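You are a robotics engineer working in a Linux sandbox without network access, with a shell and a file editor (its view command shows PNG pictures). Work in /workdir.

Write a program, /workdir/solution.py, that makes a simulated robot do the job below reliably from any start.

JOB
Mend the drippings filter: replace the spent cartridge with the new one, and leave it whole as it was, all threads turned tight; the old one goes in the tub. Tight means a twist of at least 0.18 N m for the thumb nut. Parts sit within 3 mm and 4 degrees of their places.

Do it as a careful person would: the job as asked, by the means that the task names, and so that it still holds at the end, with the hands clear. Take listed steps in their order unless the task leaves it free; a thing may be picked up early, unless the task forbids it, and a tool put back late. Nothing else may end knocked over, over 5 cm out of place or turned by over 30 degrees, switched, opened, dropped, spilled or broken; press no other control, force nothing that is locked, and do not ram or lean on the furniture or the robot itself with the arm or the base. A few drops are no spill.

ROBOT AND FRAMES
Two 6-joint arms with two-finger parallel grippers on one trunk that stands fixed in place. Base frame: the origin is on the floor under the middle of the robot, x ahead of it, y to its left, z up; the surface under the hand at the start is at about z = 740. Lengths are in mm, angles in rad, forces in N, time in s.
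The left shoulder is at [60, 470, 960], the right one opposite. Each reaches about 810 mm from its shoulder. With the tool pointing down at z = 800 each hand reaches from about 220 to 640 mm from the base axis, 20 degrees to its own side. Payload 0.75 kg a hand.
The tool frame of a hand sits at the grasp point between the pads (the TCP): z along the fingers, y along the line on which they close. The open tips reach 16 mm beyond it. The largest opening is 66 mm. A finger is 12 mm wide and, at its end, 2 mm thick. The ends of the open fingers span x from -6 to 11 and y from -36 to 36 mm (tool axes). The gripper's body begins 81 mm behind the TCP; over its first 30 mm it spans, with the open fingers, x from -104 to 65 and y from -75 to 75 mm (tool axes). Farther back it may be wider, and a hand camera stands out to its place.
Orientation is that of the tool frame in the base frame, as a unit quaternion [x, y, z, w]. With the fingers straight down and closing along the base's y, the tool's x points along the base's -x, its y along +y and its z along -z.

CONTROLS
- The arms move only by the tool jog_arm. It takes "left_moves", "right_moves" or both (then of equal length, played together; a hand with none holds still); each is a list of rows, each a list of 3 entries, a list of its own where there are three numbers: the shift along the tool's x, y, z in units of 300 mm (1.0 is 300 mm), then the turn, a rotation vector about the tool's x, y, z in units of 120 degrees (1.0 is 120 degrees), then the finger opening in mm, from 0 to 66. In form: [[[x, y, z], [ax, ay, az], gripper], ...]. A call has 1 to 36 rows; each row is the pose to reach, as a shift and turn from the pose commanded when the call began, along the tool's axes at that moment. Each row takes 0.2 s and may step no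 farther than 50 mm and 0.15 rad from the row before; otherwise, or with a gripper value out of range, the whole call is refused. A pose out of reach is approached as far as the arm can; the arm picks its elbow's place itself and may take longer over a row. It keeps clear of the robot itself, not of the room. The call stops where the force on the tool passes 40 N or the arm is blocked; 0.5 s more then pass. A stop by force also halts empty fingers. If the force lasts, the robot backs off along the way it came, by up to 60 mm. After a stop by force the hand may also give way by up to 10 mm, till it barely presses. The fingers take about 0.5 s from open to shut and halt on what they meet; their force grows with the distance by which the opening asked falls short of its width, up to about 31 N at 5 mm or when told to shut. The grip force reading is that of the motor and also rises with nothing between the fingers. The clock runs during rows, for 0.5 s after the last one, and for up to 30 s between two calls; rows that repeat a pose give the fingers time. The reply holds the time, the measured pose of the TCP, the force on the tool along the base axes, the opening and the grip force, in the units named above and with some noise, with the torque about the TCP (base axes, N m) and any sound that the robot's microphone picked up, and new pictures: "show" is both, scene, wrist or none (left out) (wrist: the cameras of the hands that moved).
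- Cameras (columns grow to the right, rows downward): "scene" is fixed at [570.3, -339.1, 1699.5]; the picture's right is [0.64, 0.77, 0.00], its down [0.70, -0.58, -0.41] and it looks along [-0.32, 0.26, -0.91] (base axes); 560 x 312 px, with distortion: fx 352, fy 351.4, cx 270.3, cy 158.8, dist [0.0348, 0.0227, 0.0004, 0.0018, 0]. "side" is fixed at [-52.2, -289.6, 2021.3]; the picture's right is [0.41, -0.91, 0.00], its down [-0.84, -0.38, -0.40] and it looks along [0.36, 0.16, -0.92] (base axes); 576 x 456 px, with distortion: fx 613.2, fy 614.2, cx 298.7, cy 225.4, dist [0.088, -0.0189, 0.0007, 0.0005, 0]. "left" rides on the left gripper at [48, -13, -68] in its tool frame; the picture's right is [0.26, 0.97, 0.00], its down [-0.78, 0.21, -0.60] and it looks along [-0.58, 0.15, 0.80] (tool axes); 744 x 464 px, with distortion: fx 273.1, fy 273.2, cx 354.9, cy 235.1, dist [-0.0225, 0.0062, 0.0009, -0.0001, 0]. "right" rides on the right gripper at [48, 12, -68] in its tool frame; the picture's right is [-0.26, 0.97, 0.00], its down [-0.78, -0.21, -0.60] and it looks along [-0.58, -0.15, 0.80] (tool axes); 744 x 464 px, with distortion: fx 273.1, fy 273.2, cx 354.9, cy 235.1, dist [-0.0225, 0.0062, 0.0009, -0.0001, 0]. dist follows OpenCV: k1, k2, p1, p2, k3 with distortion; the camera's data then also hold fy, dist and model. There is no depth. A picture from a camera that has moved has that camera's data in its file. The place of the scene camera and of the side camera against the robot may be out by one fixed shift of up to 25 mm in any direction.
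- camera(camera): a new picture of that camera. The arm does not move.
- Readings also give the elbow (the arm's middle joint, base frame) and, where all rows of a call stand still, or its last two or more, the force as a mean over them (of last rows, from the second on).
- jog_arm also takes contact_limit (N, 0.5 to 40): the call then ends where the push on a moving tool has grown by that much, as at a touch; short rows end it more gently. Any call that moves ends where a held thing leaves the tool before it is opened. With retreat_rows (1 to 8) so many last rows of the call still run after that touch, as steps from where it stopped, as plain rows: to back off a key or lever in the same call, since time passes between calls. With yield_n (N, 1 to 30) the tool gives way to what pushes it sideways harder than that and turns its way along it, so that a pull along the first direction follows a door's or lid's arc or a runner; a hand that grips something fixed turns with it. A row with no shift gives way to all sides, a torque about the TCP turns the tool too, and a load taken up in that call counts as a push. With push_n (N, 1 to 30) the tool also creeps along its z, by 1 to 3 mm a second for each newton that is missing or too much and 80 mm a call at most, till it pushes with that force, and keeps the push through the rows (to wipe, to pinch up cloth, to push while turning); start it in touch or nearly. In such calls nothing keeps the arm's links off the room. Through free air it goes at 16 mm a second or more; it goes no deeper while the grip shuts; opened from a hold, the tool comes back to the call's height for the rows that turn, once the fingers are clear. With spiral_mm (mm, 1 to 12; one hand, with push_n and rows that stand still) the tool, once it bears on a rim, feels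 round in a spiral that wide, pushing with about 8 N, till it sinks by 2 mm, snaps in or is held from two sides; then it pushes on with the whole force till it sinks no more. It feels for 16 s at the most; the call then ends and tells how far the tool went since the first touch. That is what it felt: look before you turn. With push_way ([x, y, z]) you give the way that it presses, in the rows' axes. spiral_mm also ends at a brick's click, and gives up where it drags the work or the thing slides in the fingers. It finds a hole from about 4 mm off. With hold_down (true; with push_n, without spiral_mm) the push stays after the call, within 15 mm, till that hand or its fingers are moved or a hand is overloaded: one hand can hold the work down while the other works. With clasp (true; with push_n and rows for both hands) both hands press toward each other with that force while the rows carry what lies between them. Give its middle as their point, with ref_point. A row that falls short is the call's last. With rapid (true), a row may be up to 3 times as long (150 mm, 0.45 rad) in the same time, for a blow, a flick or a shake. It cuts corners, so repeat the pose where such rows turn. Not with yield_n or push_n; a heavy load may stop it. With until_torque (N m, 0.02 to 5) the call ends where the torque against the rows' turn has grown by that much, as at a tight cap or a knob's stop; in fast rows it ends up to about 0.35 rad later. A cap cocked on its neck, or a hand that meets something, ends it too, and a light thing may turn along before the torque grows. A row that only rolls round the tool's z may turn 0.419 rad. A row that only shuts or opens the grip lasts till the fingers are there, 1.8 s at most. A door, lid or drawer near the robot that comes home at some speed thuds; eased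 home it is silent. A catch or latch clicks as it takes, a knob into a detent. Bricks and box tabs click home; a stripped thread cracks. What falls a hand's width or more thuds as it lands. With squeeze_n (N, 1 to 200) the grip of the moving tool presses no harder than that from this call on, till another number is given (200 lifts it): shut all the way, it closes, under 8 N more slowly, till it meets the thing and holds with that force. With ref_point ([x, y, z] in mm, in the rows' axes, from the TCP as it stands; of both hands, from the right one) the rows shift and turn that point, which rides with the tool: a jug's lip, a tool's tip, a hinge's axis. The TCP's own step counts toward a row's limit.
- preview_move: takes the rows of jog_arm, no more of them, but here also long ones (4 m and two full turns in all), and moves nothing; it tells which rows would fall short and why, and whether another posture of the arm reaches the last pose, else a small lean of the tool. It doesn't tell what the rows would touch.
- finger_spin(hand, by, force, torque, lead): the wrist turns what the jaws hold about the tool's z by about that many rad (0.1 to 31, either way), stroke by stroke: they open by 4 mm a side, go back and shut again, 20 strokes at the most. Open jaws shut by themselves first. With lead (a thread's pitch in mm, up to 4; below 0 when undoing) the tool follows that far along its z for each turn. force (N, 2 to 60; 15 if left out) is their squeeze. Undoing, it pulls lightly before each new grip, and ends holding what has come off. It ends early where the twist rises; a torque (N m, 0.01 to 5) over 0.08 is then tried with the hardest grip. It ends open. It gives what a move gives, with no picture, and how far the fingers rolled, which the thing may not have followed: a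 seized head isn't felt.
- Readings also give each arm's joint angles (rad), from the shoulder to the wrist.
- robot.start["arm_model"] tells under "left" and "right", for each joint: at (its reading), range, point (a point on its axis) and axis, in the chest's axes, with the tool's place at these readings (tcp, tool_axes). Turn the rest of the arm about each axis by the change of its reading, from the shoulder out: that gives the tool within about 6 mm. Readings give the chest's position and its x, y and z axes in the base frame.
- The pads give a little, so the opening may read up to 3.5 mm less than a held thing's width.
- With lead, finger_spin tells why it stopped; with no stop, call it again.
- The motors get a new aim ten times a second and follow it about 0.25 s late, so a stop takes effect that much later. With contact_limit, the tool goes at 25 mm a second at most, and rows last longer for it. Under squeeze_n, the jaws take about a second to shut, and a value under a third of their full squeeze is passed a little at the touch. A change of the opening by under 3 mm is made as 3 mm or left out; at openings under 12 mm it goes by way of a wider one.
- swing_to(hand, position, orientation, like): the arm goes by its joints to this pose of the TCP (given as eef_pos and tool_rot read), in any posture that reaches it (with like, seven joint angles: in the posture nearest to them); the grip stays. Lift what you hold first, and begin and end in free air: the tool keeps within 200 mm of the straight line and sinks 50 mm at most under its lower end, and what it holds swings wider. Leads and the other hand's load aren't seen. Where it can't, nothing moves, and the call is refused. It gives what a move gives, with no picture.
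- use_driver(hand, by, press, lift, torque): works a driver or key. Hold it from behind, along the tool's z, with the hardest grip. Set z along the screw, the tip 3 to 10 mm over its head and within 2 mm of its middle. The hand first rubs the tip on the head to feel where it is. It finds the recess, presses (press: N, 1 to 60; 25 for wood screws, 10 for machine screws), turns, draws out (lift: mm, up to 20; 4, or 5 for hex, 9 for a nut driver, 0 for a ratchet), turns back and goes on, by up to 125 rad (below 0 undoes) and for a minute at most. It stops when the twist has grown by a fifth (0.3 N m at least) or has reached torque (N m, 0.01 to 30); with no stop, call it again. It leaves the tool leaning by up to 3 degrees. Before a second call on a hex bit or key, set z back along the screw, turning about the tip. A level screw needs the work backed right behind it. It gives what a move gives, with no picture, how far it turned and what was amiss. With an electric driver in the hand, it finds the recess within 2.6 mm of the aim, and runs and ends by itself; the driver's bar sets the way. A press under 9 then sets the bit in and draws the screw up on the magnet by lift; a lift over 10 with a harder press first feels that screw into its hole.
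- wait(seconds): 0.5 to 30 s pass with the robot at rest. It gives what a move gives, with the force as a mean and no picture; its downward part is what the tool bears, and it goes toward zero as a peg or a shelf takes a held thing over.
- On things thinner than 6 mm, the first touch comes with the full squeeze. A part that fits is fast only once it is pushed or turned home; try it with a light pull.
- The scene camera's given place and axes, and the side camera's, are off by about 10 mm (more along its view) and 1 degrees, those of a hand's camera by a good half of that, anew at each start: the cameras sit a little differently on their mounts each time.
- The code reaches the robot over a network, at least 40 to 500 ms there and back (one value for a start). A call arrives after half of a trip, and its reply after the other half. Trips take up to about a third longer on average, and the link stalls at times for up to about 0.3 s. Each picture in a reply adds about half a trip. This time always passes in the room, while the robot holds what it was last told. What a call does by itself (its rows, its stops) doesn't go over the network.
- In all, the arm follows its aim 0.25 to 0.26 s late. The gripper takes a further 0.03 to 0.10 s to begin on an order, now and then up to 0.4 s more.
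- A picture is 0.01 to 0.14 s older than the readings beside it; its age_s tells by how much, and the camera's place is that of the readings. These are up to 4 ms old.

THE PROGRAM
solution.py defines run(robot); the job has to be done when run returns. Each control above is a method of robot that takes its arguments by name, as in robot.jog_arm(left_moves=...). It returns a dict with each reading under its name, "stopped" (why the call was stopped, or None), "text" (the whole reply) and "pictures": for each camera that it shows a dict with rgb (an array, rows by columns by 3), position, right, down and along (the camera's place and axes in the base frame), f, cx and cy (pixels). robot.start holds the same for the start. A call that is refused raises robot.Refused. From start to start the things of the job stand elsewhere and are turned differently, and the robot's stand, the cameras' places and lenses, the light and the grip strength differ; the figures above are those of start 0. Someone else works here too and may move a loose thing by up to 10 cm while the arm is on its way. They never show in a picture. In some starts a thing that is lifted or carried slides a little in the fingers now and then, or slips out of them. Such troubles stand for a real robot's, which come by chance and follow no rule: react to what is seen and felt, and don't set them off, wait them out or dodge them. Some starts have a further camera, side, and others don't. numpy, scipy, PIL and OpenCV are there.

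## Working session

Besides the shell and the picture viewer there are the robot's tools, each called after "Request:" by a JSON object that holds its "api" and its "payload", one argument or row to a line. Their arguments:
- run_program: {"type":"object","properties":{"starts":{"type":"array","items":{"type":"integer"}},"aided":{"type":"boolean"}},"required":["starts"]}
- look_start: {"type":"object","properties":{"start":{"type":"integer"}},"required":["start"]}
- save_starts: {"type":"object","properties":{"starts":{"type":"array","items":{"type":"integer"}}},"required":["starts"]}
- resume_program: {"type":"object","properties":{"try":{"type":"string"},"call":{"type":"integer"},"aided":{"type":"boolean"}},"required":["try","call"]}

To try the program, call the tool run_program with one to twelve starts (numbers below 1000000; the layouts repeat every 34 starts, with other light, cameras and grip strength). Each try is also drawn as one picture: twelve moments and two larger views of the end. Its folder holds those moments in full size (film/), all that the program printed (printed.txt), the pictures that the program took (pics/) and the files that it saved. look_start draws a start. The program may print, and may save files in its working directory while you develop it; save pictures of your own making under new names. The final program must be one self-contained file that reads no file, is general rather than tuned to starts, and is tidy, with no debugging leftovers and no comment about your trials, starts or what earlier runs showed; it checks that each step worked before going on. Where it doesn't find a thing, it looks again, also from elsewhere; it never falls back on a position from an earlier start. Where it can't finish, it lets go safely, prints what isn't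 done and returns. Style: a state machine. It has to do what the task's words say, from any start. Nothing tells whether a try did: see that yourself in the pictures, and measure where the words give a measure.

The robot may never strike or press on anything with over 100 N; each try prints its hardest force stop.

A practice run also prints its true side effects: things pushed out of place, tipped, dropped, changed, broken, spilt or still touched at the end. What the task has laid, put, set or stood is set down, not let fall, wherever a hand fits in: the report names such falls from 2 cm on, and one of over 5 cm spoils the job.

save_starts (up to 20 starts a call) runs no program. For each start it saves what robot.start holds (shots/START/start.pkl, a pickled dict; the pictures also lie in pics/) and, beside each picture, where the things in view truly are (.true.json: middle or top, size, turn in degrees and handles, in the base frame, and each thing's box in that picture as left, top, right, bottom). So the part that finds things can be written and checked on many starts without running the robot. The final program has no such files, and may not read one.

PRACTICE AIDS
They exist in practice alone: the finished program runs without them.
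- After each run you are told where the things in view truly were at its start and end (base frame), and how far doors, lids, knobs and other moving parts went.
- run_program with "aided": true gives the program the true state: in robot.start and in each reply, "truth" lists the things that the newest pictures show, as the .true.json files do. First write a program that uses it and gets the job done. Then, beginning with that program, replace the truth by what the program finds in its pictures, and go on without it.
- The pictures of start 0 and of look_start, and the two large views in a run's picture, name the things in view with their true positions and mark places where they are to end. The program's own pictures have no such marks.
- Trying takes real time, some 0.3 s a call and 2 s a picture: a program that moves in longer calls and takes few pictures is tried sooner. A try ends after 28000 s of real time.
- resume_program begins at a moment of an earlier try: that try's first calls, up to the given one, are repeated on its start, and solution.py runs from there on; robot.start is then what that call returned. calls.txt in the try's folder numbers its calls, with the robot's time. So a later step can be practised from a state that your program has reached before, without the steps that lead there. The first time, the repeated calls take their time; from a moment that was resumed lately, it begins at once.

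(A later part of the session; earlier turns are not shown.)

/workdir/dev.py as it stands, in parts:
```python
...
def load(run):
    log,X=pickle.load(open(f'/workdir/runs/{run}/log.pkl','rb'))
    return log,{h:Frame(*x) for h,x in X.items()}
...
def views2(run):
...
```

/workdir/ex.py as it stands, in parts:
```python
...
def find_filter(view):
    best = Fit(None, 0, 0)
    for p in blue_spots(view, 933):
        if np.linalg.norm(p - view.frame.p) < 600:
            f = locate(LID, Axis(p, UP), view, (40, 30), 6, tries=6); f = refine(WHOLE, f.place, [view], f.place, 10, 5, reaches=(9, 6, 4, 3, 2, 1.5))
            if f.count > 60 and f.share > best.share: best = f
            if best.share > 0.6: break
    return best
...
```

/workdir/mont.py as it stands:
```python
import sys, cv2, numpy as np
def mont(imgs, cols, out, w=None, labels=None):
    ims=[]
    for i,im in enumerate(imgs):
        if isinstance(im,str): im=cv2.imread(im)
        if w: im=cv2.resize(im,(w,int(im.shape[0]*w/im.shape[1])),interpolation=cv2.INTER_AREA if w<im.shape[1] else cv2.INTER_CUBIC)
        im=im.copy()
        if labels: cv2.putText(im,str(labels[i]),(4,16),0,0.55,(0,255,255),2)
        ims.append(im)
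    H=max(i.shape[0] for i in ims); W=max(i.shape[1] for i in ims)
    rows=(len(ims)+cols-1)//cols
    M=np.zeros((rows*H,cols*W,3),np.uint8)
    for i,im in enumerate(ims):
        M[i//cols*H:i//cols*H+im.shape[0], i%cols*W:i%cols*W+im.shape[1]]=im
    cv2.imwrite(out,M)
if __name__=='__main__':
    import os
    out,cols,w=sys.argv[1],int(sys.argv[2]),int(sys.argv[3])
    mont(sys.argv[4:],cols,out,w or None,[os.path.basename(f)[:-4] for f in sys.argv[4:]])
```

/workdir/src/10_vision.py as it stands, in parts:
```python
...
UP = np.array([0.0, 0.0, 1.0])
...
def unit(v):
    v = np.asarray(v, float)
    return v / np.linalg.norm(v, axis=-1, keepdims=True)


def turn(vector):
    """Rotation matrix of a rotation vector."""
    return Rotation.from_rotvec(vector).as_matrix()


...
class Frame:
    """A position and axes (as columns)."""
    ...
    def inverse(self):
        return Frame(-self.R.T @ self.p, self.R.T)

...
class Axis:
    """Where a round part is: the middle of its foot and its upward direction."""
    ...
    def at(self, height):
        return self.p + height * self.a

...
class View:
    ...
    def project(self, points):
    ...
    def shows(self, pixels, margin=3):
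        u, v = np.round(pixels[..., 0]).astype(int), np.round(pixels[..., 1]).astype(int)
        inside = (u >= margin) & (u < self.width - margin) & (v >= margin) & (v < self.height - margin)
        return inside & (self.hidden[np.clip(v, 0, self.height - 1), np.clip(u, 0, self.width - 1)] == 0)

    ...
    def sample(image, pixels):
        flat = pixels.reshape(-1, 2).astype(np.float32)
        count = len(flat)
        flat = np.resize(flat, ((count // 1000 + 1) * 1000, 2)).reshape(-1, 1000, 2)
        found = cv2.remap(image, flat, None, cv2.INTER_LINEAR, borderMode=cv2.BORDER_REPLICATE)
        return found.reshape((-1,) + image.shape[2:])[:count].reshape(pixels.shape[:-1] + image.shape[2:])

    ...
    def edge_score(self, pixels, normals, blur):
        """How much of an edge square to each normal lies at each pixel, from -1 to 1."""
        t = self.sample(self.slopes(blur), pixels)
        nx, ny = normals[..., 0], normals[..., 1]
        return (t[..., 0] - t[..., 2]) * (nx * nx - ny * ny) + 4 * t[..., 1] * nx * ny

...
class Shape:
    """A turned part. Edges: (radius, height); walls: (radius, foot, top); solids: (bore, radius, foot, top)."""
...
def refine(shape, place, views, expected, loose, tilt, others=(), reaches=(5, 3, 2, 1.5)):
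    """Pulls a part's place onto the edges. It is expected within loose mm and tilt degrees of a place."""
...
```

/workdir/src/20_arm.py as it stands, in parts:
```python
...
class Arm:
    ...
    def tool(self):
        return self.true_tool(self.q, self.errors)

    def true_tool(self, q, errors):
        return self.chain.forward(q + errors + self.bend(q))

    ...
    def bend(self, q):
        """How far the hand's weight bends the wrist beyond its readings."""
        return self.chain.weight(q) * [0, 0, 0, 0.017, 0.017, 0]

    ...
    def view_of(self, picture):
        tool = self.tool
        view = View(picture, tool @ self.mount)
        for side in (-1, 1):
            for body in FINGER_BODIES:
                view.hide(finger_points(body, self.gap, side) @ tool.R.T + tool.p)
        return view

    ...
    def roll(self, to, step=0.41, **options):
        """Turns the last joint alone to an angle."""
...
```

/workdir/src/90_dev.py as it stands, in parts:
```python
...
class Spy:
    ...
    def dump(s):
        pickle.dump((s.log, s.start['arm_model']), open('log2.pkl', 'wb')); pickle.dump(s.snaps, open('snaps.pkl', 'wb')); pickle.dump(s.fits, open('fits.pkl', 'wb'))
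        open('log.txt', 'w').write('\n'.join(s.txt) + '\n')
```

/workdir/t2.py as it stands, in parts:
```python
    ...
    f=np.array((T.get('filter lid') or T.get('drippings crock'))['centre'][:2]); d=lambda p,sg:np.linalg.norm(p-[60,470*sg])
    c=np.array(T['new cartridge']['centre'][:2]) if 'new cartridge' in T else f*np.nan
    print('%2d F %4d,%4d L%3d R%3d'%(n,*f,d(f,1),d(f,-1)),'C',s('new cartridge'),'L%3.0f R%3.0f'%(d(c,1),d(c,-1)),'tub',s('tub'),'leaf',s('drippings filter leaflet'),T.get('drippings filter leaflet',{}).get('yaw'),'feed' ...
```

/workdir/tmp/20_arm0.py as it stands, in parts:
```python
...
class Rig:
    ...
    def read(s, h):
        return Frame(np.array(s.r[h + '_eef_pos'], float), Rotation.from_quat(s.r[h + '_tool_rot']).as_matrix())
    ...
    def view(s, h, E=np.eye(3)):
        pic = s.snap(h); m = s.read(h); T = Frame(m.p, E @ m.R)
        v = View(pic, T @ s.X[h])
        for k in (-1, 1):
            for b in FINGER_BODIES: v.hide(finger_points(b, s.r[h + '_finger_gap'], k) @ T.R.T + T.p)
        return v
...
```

View /workdir/tmp/m.png

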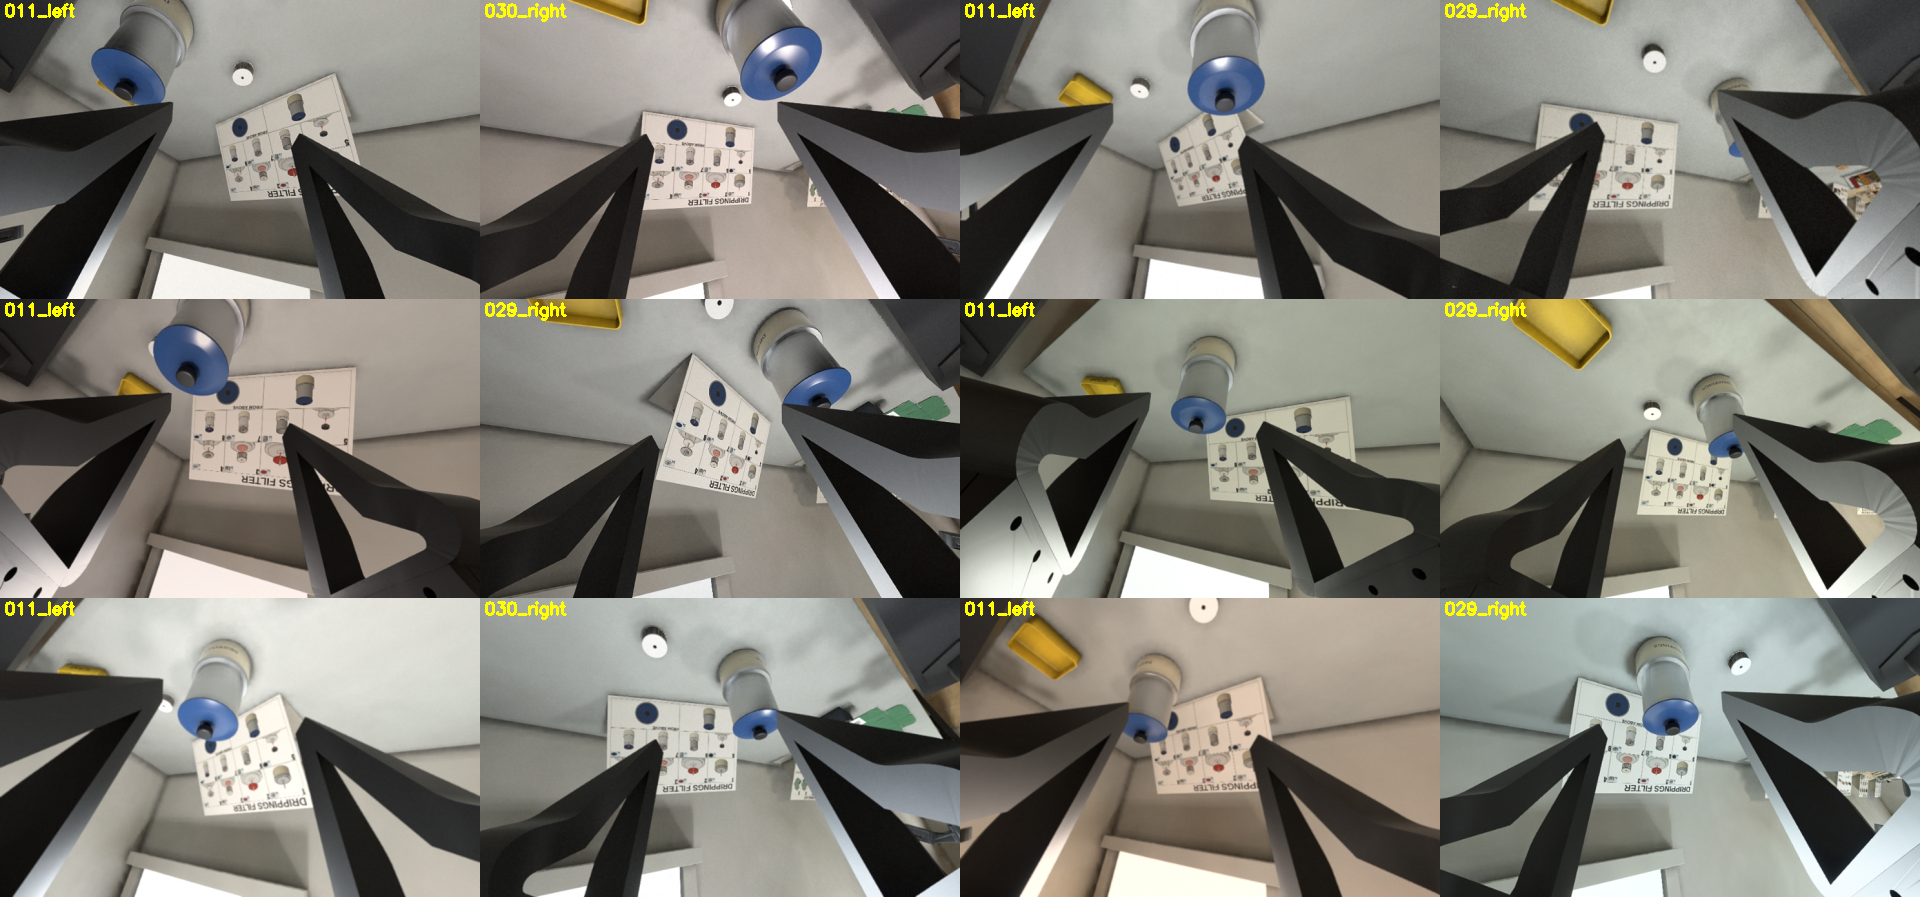

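```bash
cd /workdir && cat > t5.py <<'EOF'
exec(open('dev.py').read()); exec(open('ex.py').read().split('def run')[0])
out={}
for s in (0,2,4,6,10,14,17,22,26,29,30,32):
    V=views2(f'022_start{s}'); rec=[]; mounts={v.h:v.X for v in V}
    log,model=pickle.load(open(f'runs/022_start{s}/log2.pkl','rb'))
    for h in mounts: mounts[h]=Frame(*log[-1][3][h][1:3])
    for v in V:
        a=v.arm; a.mount=mounts[v.h]; w=a.view_of(v.pic); f=find_filter(w)
        seen=a.tool.inverse()@f.place if f.share>0.55 else None
        rec.append((v.i,v.h,seen and (seen.p,seen.a),f.share,f.count,f.spread))
    out[s]=rec; print(s,[r[2] is not None for r in rec])
pickle.dump(out,open('tmp/sight.pkl','wb'))
EOF
python t5.py
cat > t6.py <<'EOF'
exec(open('dev.py').read())
S=pickle.load(open('tmp/sight.pkl','rb'))
def truth(s):
    T={}
    for f in glob.glob(f'shots/{s%34}/pics/*.true.json'):
        for t in json.load(open(f))['things']:
            if 'centre' in t: T[t['name']]=t
    return T
def survey(s,verbose=False,bend=1.0):
    V=views2(f'022_start{s}'); log,model=pickle.load(open(f'runs/022_start{s}/log2.pkl','rb'))
    sights=[(v.arm,v.q,Axis(*r[2])) for v,r in zip(V,S[s]) if r[2] is not None]
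    def misses(x):
        out=[x[:12]/math.radians(1.3),[(x[14]-933)/3]]
        for a,q,seen in sights:
            e=x[:6] if a.side>0 else x[6:12]; pl=a.true_tool(q,e+(bend-1)*a.bend(q))@seen
            out.append(np.r_[(pl.p-x[12:])/(0.6+np.linalg.norm(seen.p)/200),pl.a[:2]/math.radians(0.3)])
        return np.concatenate(out)
    a,q,seen=sights[0]
    r=least_squares(misses,np.r_[np.zeros(12),(a.true_tool(q,0)@seen).p],loss='soft_l1',x_scale=[0.01]*12+[1]*3); x=r.x
    W=[]
    for v in V:
        a=v.arm; a.mount=Frame(*log[-1][3][v.h][1:3]); a.errors=x[:6] if a.side>0 else x[6:12]; w=a.view_of(v.pic); w.h=v.h; W.append(w)
    if verbose:
        m=misses(x)[13:].reshape(-1,5)
        print(s,'lid err',x[12:]-np.r_[truth(s)['filter lid']['centre'][:2],933],'L',np.degrees(x[:6]).round(1),'R',np.degrees(x[6:12]).round(1),'rms',np.sqrt((m**2).mean(0)),'cost %.1f'%r.cost)
    return x[12:],W,r.cost
if __name__=='__main__':
    for s in S: survey(s,True)
    for b in (0,0.5,1,2,3): print(b,sum(survey(s,bend=b)[2] for s in S))
EOF
python t6.py
```

```text
0 [False, False, True, True, True, True, False, False, True, True, True, True]
2 [False, False, True, True, True, True, False, False, True, True, True, True]
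4 [True, False, True, True, True, True, True, True, True, True, True, True]
6 [False, True, True, True, True, True, False, False, True, True, True, True]
10 [True, True, True, True, True, True, False, False, False]
14 [False, False, True, True, True, True, True, False, True, True, True, True]
17 [True, True, True, True, True, True, True, False, True, True, True, True]
22 [True, True, True, True, True, True, False, False, True, True, True, True]
26 [False, False, True, True, True, True, False, True, True, True, True, True]
29 [False, False, True, True, True, True, False, False, True, True, True, True]
30 [False, False, True, True, True, True, False, False, True, True, True, True]
32 [False, True, True, True, True, True, False, False, True, True, True, True]
0 lid err [-9.9  -0.57 -1.87] L [ 0.2  0.3 -0.2  0.3  1.9 -0.1] R [ 0.2  0.3 -0.4 -0.1  2.6 -0.8] rms [0.46 0.45 0.39 0.29 1.01] cost 7.7
2 lid err [-5.19 -0.61 -0.81] L [ 0.6  0.5 -0.6 -0.6  1.   0.8] R [ 1.7  0.6 -0.5 -3.4 -0.2  0.9] rms [0.61 0.5  0.31 0.54 0.99] cost 9.9
4 lid err [-1.44 -0.84 -0.22] L [-0.1  0.1 -0.6  1.2 -0.   0.5] R [-1.2 -0.  -0.3  2.5  1.1 -0.5] rms [0.49 0.48 0.45 0.51 0.98] cost 11.0
6 lid err [-3.9  -0.81 -1.16] L [ 1.2  0.5 -0.7 -2.   0.2  1.2] R [ 0.9  0.6 -1.1 -1.3  0.7  0.7] rms [0.4  0.43 0.61 0.36 1.23] cost 10.9
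10 lid err [ 2.6   0.87 -1.  ] L [ 0.   0.5 -0.7 -0.  -0.2 -5.2] R [ 0.  0. -0.  0. -0.  0.] rms [0.49 0.6  0.3  0.81 0.91] cost 8.8
14 lid err [ 3.81 -2.06 -0.56] L [-1.9 -0.1 -0.4  5.  -0.2 -0.9] R [-0.9  0.3 -0.5  1.5  0.2  1.9] rms [0.52 0.77 0.36 0.56 1.05] cost 14.2
17 lid err [-6.91 -1.46 -1.7 ] L [ 0.9  0.7 -0.4 -1.5  1.   3.7] R [ 0.1  0.2 -0.3 -1.3  3.1  2.4] rms [0.54 0.68 0.28 0.75 0.8 ] cost 15.7
22 lid err [-0.04 -7.63 -0.84] L [-0.   0.2 -0.7  2.9 -1.1  2.9] R [ 0.   0.2 -0.7 -1.4  1.5  3.1] rms [1.81 0.85 1.68 0.87 0.85] cost 25.4
26 lid err [-0.17  0.85 -0.5 ] L [ 0.2  0.4 -1.2 -0.2  0.   1.6] R [-0.3  0.4 -1.   1.5  0.1 -0. ] rms [0.35 0.34 0.31 0.55 0.89] cost 7.2
29 lid err [-1.11 -4.4  -1.23] L [-0.9  0.4 -1.1  4.   0.3  2. ] R [-1.   0.2 -0.3  0.9  2.3 -1.9] rms [0.5  0.39 0.55 0.31 0.87] cost 11.4
30 lid err [ -1.82 -10.23  -0.99] L [ 0.   0.5 -1.2  3.6 -1.3  2. ] R [-1.1  0.1 -0.9 -0.2  4.6  5.3] rms [0.36 0.31 0.69 0.63 0.66] cost 15.1
32 lid err [-4.22  9.29 -0.77] L [-2.5  0.3 -0.8  2.9  4.8  3. ] R [ 1.4  0.6 -1.9  0.4 -0.9 -0.2] rms [0.6  0.54 0.84 0.52 1.32] cost 20.0
0 160.68562328454132
0.5 155.2089746428928
1 157.41676243466773
2 183.38577649937446
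3 234.4944007734726
```

```bash
cd /workdir && grep -h -o '{"name": "drippings filter leaflet[^}]*}' shots/*/pics/*.true.json | sort -u | cut -c1-200 | head -8; cat > t7.py <<'EOF'
exec(open('t6.py').read().split("if __name__")[0])
import time
CART=Shape(((26,34),(26,0.3),(26,31),(3.8,34)),((26,3,31),),((0,25.5,0,34),))
FILT=Shape(((63,80),),(),((0,63,0,80),(0,58,80,200),(0,15,200,225)))
def scan(shape, view, level, others=(), count=5):
    radius, height = shape.edges[0]
    grid = np.mgrid[180:700:4.0, -480:540:4.0].reshape(2, -1).T
    grid = np.c_[grid, np.full(len(grid), level + height)]
    grid = grid[view.shows(view.project(grid)) & (np.linalg.norm(grid - view.frame.p, axis=1) < 650) & ((grid-view.frame.p)@view.frame.R[:,2]>50)]
    angle = np.linspace(0, 2 * np.pi, 24, endpoint=False)
    out = np.c_[np.cos(angle), np.sin(angle), 0 * angle]
    if not len(grid): return []
    pixels, normals = view.normals(grid[:, None] + radius * out, np.cross(UP, out))
    score = (view.edge_score(pixels, normals, 1.2) * view.shows(pixels)).mean(1)
    fits = []
    for _ in range(count):
        guess = Axis(grid[score.argmax()] - height * UP, UP)
        fits.append(refine(shape, guess, [view], guess, np.array([8, 8, 4]), 1, others)); fits[-1].sc=score.max()
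        score[np.linalg.norm(grid - guess.at(height), axis=1) < 15] = -1
    return fits
def tint(view):
    rgb = cv2.GaussianBlur(view.rgb.astype(np.float32), (0, 0), 1.5) + 6
    blue = np.log(rgb[..., 2] / rgb[..., 0]); return blue - np.median(blue[rgb.sum(2) > np.median(rgb.sum(2))])
if __name__=='__main__':
  for s in S:
    lid,W,_=survey(s); T=truth(s); c=np.array(T['new cartridge']['centre'][:2]); t=time.time(); tr=[];fa=[]
    for v in W[1:6]+W[7:]:
        for f in scan(CART,v,lid[2]-193,[(FILT,Axis(lid-193*UP,UP))]):
            (tr if np.linalg.norm(f.place.p[:2]-c)<25 else fa).append((round(f.share,2),f.count,round(float(f.sc),2),v.h[0],(f.place.p-np.r_[c,740]).round().astype(int).tolist()))
    print(s,'%.1fs'%(time.time()-t),'true',*[f'{a[0]}/{a[1]}/{a[2]}{a[3]}{a[4]}' for a in sorted(tr,reverse=True)[:5] if a[0]>0.4],len(tr),'\n    false',*[f'{a[0]}/{a[1]}/{a[2]}' for a in sorted(fa,reverse=True)[:4]])
EOF
python t7.py
```

```text
{"name": "drippings filter leaflet", "centre": [591.0, 65.0, 873.0], "size": [420.0, 193.0, 265.0], "yaw": -108.0, "tilt": 0, "foot_top_z": [740.0, 1005.0], "box": [-7, 162, 216, 468]}
{"name": "drippings filter leaflet", "centre": [591.0, 65.0, 873.0], "size": [420.0, 193.0, 265.0], "yaw": -108.0, "tilt": 0, "foot_top_z": [740.0, 1005.0], "box": [138, 214, 412, 475]}
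{"name": "drippings filter leaflet", "centre": [591.0, 65.0, 873.0], "size": [420.0, 193.0, 265.0], "yaw": -108.0, "tilt": 0, "foot_top_z": [740.0, 1005.0], "box": [167, 50, 275, 140]}
{"name": "drippings filter leaflet", "centre": [591.0, 65.0, 873.0], "size": [420.0, 193.0, 265.0], "yaw": -108.0, "tilt": 0, "foot_top_z": [740.0, 1005.0], "box": [380, 199, 748, 423]}
{"name": "drippings filter leaflet", "centre": [603.0, -66.0, 873.0], "size": [420.0, 193.0, 265.0], "yaw": -87.0, "tilt": 0, "foot_top_z": [740.0, 1005.0], "box": [-19, 169, 334, 392]}
{"name": "drippings filter leaflet", "centre": [603.0, -66.0, 873.0], "size": [420.0, 193.0, 265.0], "yaw": -87.0, "tilt": 0, "foot_top_z": [740.0, 1005.0], "box": [-3, 177, 273, 431]}
{"name": "drippings filter leaflet", "centre": [603.0, -66.0, 873.0], "size": [420.0, 193.0, 265.0], "yaw": -87.0, "tilt": 0, "foot_top_z": [740.0, 1005.0], "box": [330, 145, 666, 409]}
{"name": "drippings filter leaflet", "centre": [603.0, -66.0, 873.0], "size": [420.0, 193.0, 265.0], "yaw": -87.0, "tilt": 0, "foot_top_z": [740.0, 1005.0], "box": [34, 191, 313, 321]}
0 1.7s true 0.86/45/0.43l[-12, 5, -2] 0.83/44/0.41r[-9, 1, -2] 0.77/81/0.75l[-10, -1, -5] 0.76/89/0.65r[-11, -2, -3] 0.76/79/0.75r[-11, -2, -3] 8 
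    false 0.38/73/0.37 0.35/54/0.42 0.34/67/0.38 0.34/50/0.36
2 1.5s true 0.8/53/0.63l[-8, 3, -1] 0.74/79/0.66r[-3, 0, 0] 0.73/83/0.69l[-6, -2, -3] 0.73/63/0.47r[-4, -2, -2] 6 
    false 0.35/34/0.32 0.32/62/0.33 0.3/31/0.21 0.29/70/0.31
4 1.6s true 0.85/50/0.62r[1, -2, -1] 0.82/67/0.69r[-4, -7, 0] 0.8/52/0.47l[1, -2, 0] 0.77/85/0.78l[1, 0, -1] 0.77/72/0.68l[-3, 2, -1] 9 
    false 0.35/66/0.39 0.32/68/0.41 0.3/66/0.37 0.3/38/0.29
6 1.7s true 0.77/62/0.56l[-6, -1, -4] 0.75/66/0.69l[-7, 4, -2] 0.74/78/0.7r[-4, -2, -2] 0.74/70/0.56r[-2, 1, -2] 5 
    false 0.64/15/0.34 0.36/68/0.23 0.32/80/0.54 0.31/68/0.4
10 1.1s true 0.77/68/0.76l[0, 5, -2] 0.66/75/0.78l[5, -1, -3] 3 
    false 0.62/57/0.57 0.49/74/0.66 0.33/47/0.32 0.32/68/0.28
14 2.7s true 0.9/37/0.31r[0, -3, 0] 0.83/92/0.66r[2, -3, -3] 0.83/76/0.64r[2, 0, -1] 0.69/81/0.69l[6, -1, -2] 6 
    false 0.38/48/0.35 0.34/82/0.52 0.32/80/0.46 0.3/64/0.45
17 2.9s true 0.86/64/0.77l[-10, -4, -3] 0.75/69/0.66l[-9, -1, -2] 0.74/73/0.78r[-8, -1, -1] 0.64/77/0.83r[-10, -3, -2] 0.61/79/0.79r[-10, -4, -1] 8 
    false 0.34/68/0.38 0.32/71/0.48 0.32/68/0.43 0.32/67/0.55
22 2.6s true 0.79/66/0.73r[-6, -10, -1] 0.71/79/0.79r[-1, -10, -2] 0.68/87/0.68r[0, -9, -2] 0.67/54/0.42l[-6, -6, 0] 0.66/65/0.41r[-1, -9, 0] 5 
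    false 0.3/67/0.43 0.27/69/0.36 0.26/73/0.45 0.26/71/0.45
26 2.2s true 0.73/66/0.64r[-3, -3, -1] 0.67/66/0.45r[-1, 0, -2] 0.65/73/0.64l[1, -1, 1] 0.64/49/0.44l[-1, 2, 1] 5 
    false 0.71/12/0.31 0.33/66/0.39 0.32/68/0.36 0.31/80/0.28
29 2.5s true 0.76/69/0.61l[-2, -6, -2] 0.75/74/0.74r[0, 0, -3] 0.7/82/0.78l[-1, -2, -1] 5 
    false 0.71/10/0.43 0.36/67/0.36 0.33/67/0.32 0.32/78/0.42
30 2.0s true 0.84/67/0.73r[-9, -17, -2] 0.78/67/0.73r[-6, -12, -1] 0.75/86/0.67r[-6, -15, -2] 0.74/77/0.73r[-7, -15, -3] 0.72/58/0.46r[-4, -15, -2] 5 
    false 0.36/28/0.23 0.32/67/0.38 0.3/71/0.46 0.3/69/0.35
32 1.7s true 0.79/73/0.73r[3, 9, -1] 0.67/85/0.61r[-3, 6, -2] 0.67/76/0.69r[-2, 7, -1] 0.67/49/0.35l[0, 17, -1] 0.59/65/0.52l[2, 11, -2] 8 
    false 0.27/79/0.43 0.25/67/0.42 0.24/70/0.39 0.24/36/0.23
```

```bash
cd /workdir && cat > t8.py <<'EOF'
exec(open('t7.py').read().split("if __name__")[0])
def find_tub(views, level):
    grid = np.mgrid[120:720:4.0, -560:560:4.0].transpose(1, 2, 0)
    votes = np.zeros(grid.shape[:2], np.float32)
    for view in views:
        points = np.array([np.dstack([grid, np.full(votes.shape, level + z)]) for z in (4, 40)])
        pixels = view.project(points)
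        yellow = view.sample(tint(view), pixels) < -0.6
        seen = view.shows(pixels) & ((points - view.frame.p) @ view.frame.R[:, 2] > 50)
        near = (300 / np.linalg.norm(points[1] - view.frame.p, axis=2)) ** 2
        votes += near * ((yellow & seen).all(0) * 1.0 - (~yellow & seen).any(0))
    votes = np.clip(votes / 0.3, -1, 1).astype(np.float32)
    cells = np.mgrid[-104:105:4.0, -104:105:4.0].transpose(1, 2, 0); best = (-1, None, 0)
    for yaw in range(0, 90, 6):
        out = np.abs(cells @ turn(UP * math.radians(yaw))[:2, :2]).max(2)
        kernel = (out < 60) / (out < 60).sum() - 0.5*((out > 64) & (out < 80)) / ((out > 64) & (out < 80)).sum()
        score = cv2.filter2D(votes, -1, kernel.astype(np.float32), borderType=cv2.BORDER_CONSTANT)/1.5
        if score.max() > best[0]: best = (score.max(), grid.reshape(-1, 2)[score.argmax()], yaw)
    return best
LEAF=(210,135,265)
def leaf_edges():
    w,back,high=LEAF; t=(np.arange(12)+0.5)/12; P=[];T=[]
    corners=np.array([(0,-w,1),(0,w,1),(back,w,high),(back,-w,high)],float)
    for a,b in zip(corners,np.roll(corners,-1,0)): P.append(a+(b-a)*t[:,None]); T.append(np.tile(unit(b-a),(12,1)))
    return np.vstack(P),np.vstack(T)
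def find_leaflet(views, level):
    P,T=leaf_edges()
    def scores(xy,yaw,blur):
        R=turn(UP*yaw); pts=np.c_[xy,np.full(len(xy),level)][:,None]+P@R.T; total=0
        for view in views:
            pixels=view.project(pts); _,normals=view.normals(pts[len(pts)//2],T@R.T)
            pixels,normals=view.normals(pts,T@R.T)
            total=total+(view.edge_score(pixels,normals,blur)*view.shows(pixels)).mean(1)
        return total/len(views)
    xy=np.mgrid[420:720:10.0,-220:221:14.0].reshape(2,-1).T; yaws=np.radians(np.arange(-30,31,3))
    sc=np.array([scores(xy,y,3) for y in yaws]); out=[]
    for k in range(4):
        i,j=np.unravel_index(sc.argmax(),sc.shape); c=sc[i,j]; sc[np.ix_(abs(yaws-yaws[i])<0.12,np.linalg.norm(xy-xy[j],axis=1)<30)]=-1
        fine=xy[j]+np.mgrid[-9:10:3.0,-12:13:4.0].reshape(2,-1).T; ys=yaws[i]+np.radians([-2,-1,0,1,2]); s2=np.array([scores(fine,y,1.5) for y in ys])
        a,b=np.unravel_index(s2.argmax(),s2.shape); out.append((s2[a,b],c,fine[b],ys[a]))
    return sorted(out,key=lambda o:-o[0])
if __name__=='__main__':
  ims=[]
  for s in S:
    lid,W,_=survey(s); T=truth(s); t=time.time(); W=W[1:6]+W[7:]
    sc,p,yaw=find_tub(W,lid[2]-193); tt=T.get('tub',{'centre':[525,-317,0],'yaw':-99})
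    print(s,'tub %.2f'%sc,p-tt['centre'][:2],(yaw-tt['yaw']+45)%90-45,'%.1fs'%(time.time()-t),end=' '); t=time.time()
    o=find_leaflet(W,lid[2]-193); print('leaf',*['%.2f/%.2f %s %.0f;'%(a,b,c,math.degrees(d)) for a,b,c,d in o[:3]],'%.1fs'%(time.time()-t))
    P,_=leaf_edges(); v=W[1]; im=v.rgb[:,:,::-1].copy()
    for x,y in v.project(P@turn(UP*o[0][3]).T+np.r_[o[0][2],lid[2]-193]): cv2.circle(im,(int(x),int(y)),2,(0,0,255),-1)
    ims.append(im[60:380,180:660])
  mont(ims,4,'tmp/m.png',labels=list(S))
EOF
python t8.py
```

```text
Traceback (most recent call last):
  File "/workdir/t8.py", line 1, in <module>
    exec(open('t7.py').read().split("if __name__")[0])
    ~~~~^^^^^^^^^^^^^^^^^^^^^^^^^^^^^^^^^^^^^^^^^^^^^^
  File "<string>", line 1
    exec(open('t6.py').read().split("
                                    ^
SyntaxError: unterminated string literal (detected at line 1)
```

View /workdir/tmp/m.png

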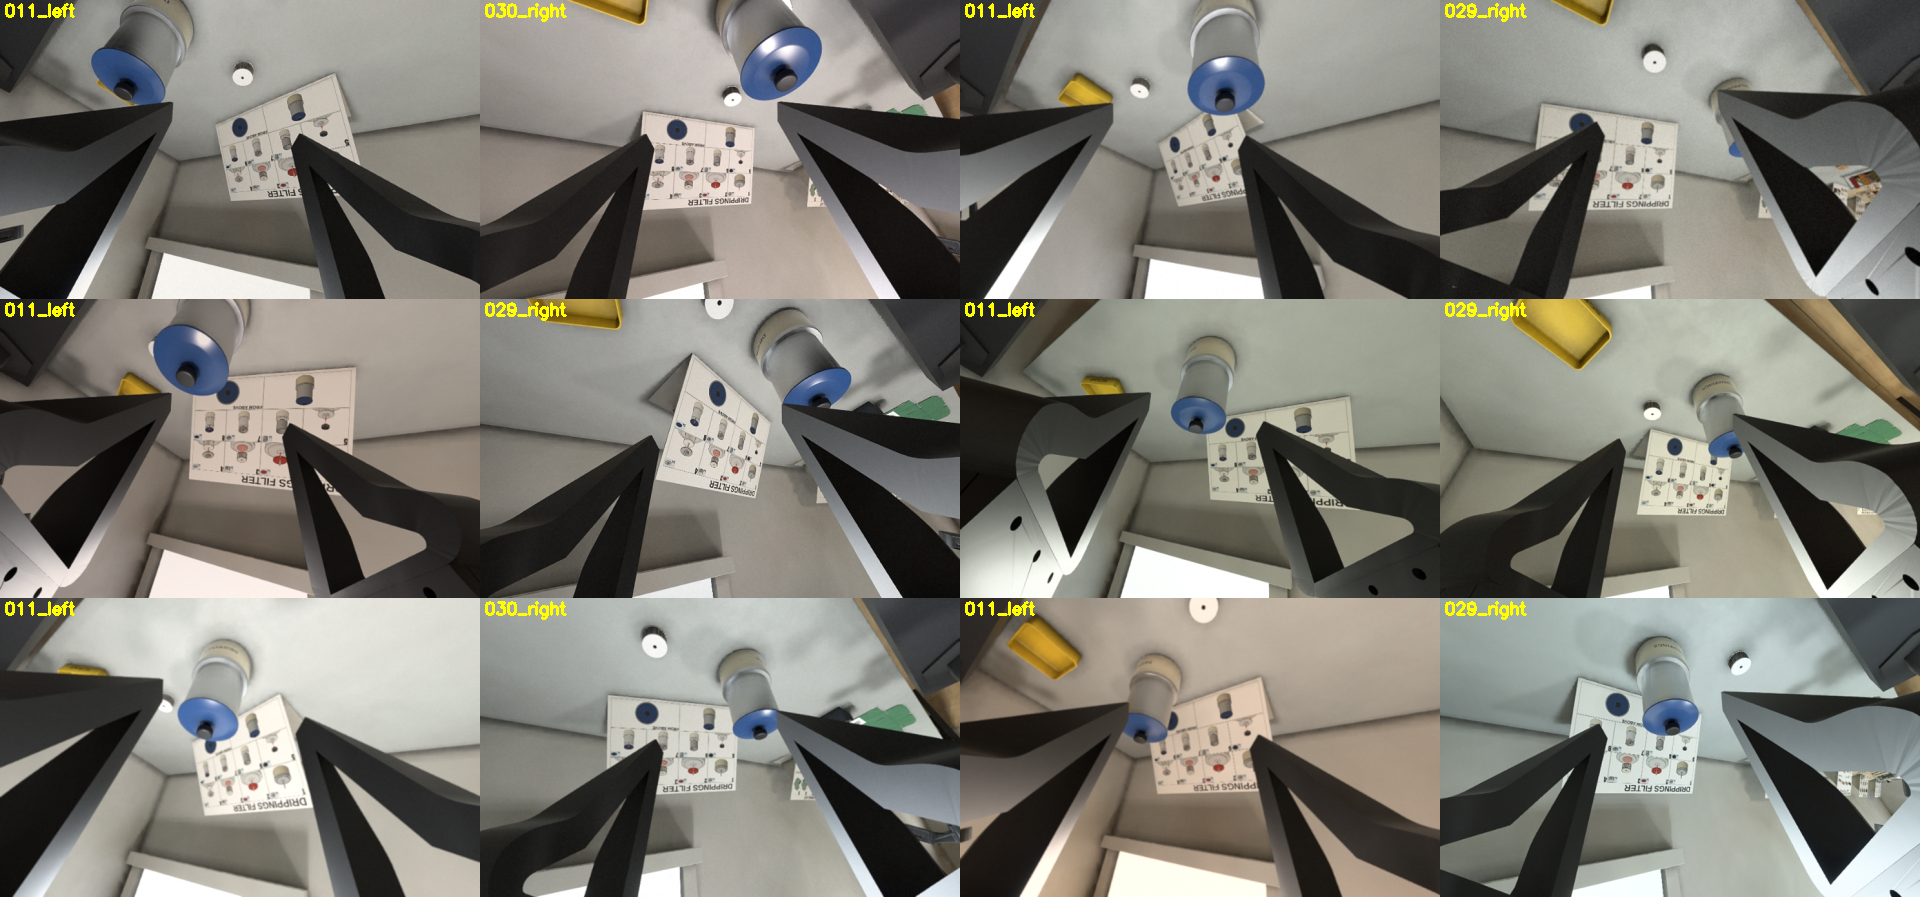

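```bash
cd /workdir && sed -i "1s/.*/exec(open('t7.py').read().rsplit('if __name__',1)[0])/" t8.py && python t8.py
```

```text
0 tub 0.94 [-11.  -3.] -1.0 0.3s leaf 0.29/0.21 [560.   0.] 14; 0.17/0.12 [ 610. -202.] 13; 0.16/0.13 [537.  74.] 15; 2.5s
2 tub 0.96 [-3.  1.] 0.0 0.3s leaf 0.30/0.19 [503. -70.] 3; 0.17/0.11 [521. -76.] 7; 0.17/0.11 [510. -96.] 6; 2.5s
4 tub 0.87 [-1. -4.] -8.0 0.3s leaf 0.32/0.24 [620.  50.] 10; 0.27/0.19 [619.  64.] 5; 0.19/0.13 [604. 126.] 10; 2.5s
6 tub 0.93 [-5.  1.] 9 0.3s leaf 0.34/0.23 [607. 140.] -19; 0.22/0.14 [607. 124.] -14; 0.20/0.12 [589. 130.] -20; 2.5s
10 tub 0.80 [25.  5.] -2.0 0.2s leaf 0.27/0.19 [ 654. -114.] 15; 0.21/0.13 [ 639. -108.] 16; 0.19/0.12 [ 653. -118.] 8; 1.7s
14 tub 0.89 [4. 0.] -1.0 0.3s leaf 0.26/0.20 [516.  96.] -18; 0.17/0.12 [503.  78.] -11; 0.17/0.12 [499.  72.] -17; 2.5s
17 tub 0.96 [-10.  -1.] 6.0 0.3s leaf 0.38/0.26 [573. -62.] -5; 0.24/0.17 [570. -56.] -10; 0.19/0.14 [577. -20.] -5; 2.4s
22 tub 0.92 [-4. -4.] 2.0 0.3s leaf 0.37/0.25 [673. 148.] 4; 0.25/0.17 [666. 158.] -1; 0.24/0.14 [681. 162.] -1; 2.4s
26 tub 0.96 [-2. -1.] 1.0 0.3s leaf 0.31/0.23 [584. -14.] 1; 0.19/0.12 [574. -24.] 7; 0.16/0.12 [580.  60.] 2; 2.4s
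29 tub 0.95 [ -7. -10.] -4.0 0.3s leaf 0.30/0.24 [596.  92.] 18; 0.19/0.13 [577.  78.] 25; 0.17/0.12 [580. 106.] 11; 2.5s
30 tub 0.94 [-13. -11.] -3.0 0.3s leaf 0.33/0.25 [683. 144.] -4; 0.21/0.15 [680. 164.] -10; 0.20/0.14 [663. 134.] 4; 2.5s
32 tub 0.95 [6. 4.] 2.0 0.3s leaf 0.27/0.21 [627. -38.] 21; 0.23/0.15 [616. -28.] 14; 0.22/0.12 [616. -22.] 19; 2.4s
```

View /workdir/tmp/m.png

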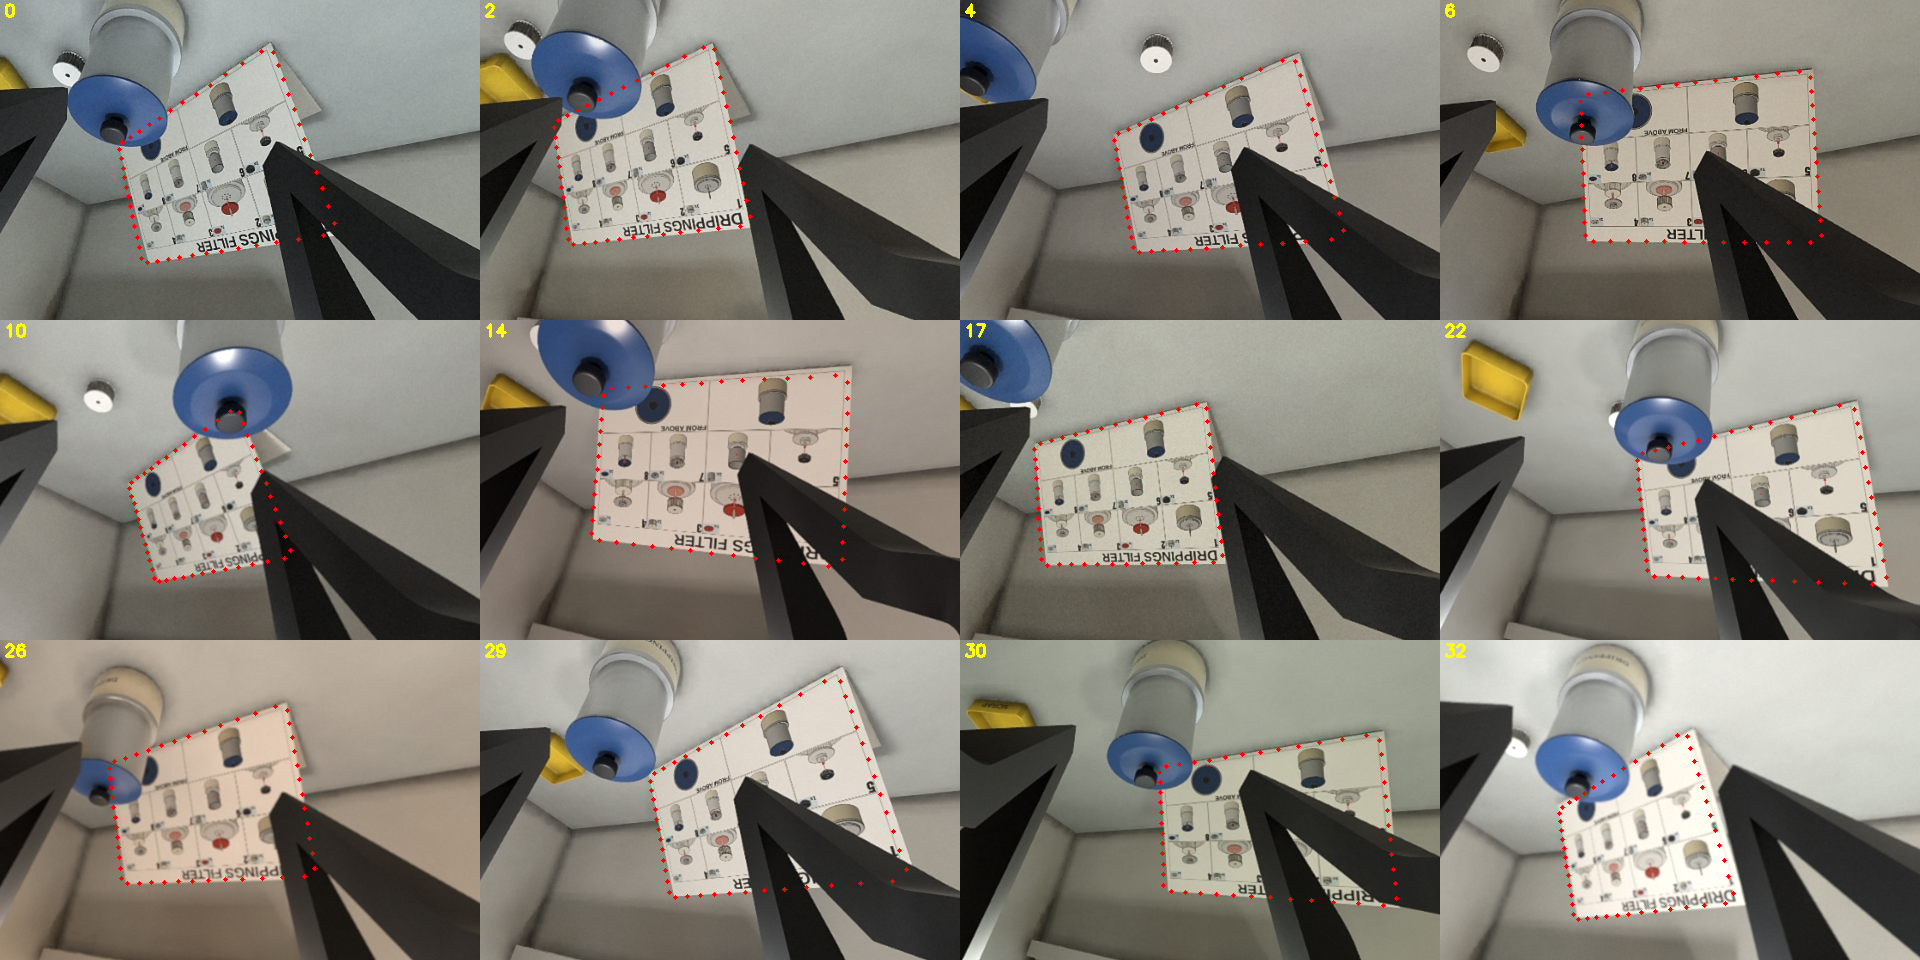

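```bash
cd /workdir && cat > t9.py <<'EOF'
exec(open('t7.py').read().rsplit('if __name__',1)[0])
def bare(views, level, seed):
    grid = np.mgrid[120:720:4.0, -600:600:4.0].transpose(1, 2, 0)
    points = np.dstack([grid, np.full(grid.shape[:2], level)]); votes=np.zeros(grid.shape[:2]); mos=np.zeros(grid.shape[:2]+(3,)); wt=votes.copy()
    free=np.zeros(grid.shape[:2],bool)
    for view in views:
        pixels = view.project(points); way=points - view.frame.p
        seen = view.shows(pixels) & (way @ view.frame.R[:, 2] > 50) & (np.linalg.norm(way, axis=2) < 620)
        top = view.sample(cv2.GaussianBlur(view.tone,(0,0),1.0), pixels)
        rough = (cv2.dilate(top, np.ones((3, 3))) - cv2.erode(top, np.ones((3, 3)))).max(2)
        plain = seen & (rough < 0.045) & (top.mean(2) > 0.7)
        free |= cv2.morphologyEx(plain.astype(np.uint8), cv2.MORPH_OPEN, cv2.getStructuringElement(cv2.MORPH_ELLIPSE,(19,19))) > 0
        w=seen/np.linalg.norm(way,axis=2)**8*1e20; mos+=top*w[...,None]; wt+=w
    return free,mos/(wt[...,None]+1e-9)
ims=[]
for s in S:
    lid,W,_=survey(s); W=W[1:6]+W[7:]
    free,mos=bare(W,lid[2]-193,lid)
    im=np.clip(mos[:,:,::-1]**2*200,0,255); im[~free]=im[~free]*[0.6,0.6,1]; im=cv2.resize(im.astype(np.uint8)[::-1,::-1],None,fx=2,fy=2)
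    for y in(-500,-400,400,500): cv2.line(im,((600-y)//2,0),((600-y)//2,300),(0,255,0))
    for x in(300,): cv2.line(im,(0,(720-x)//2),(600,(720-x)//2),(0,255,0))
    ims.append(im)
mont(ims,3,'tmp/m.png',labels=list(S))
EOF
python t9.py
```

```text
(no output)
```

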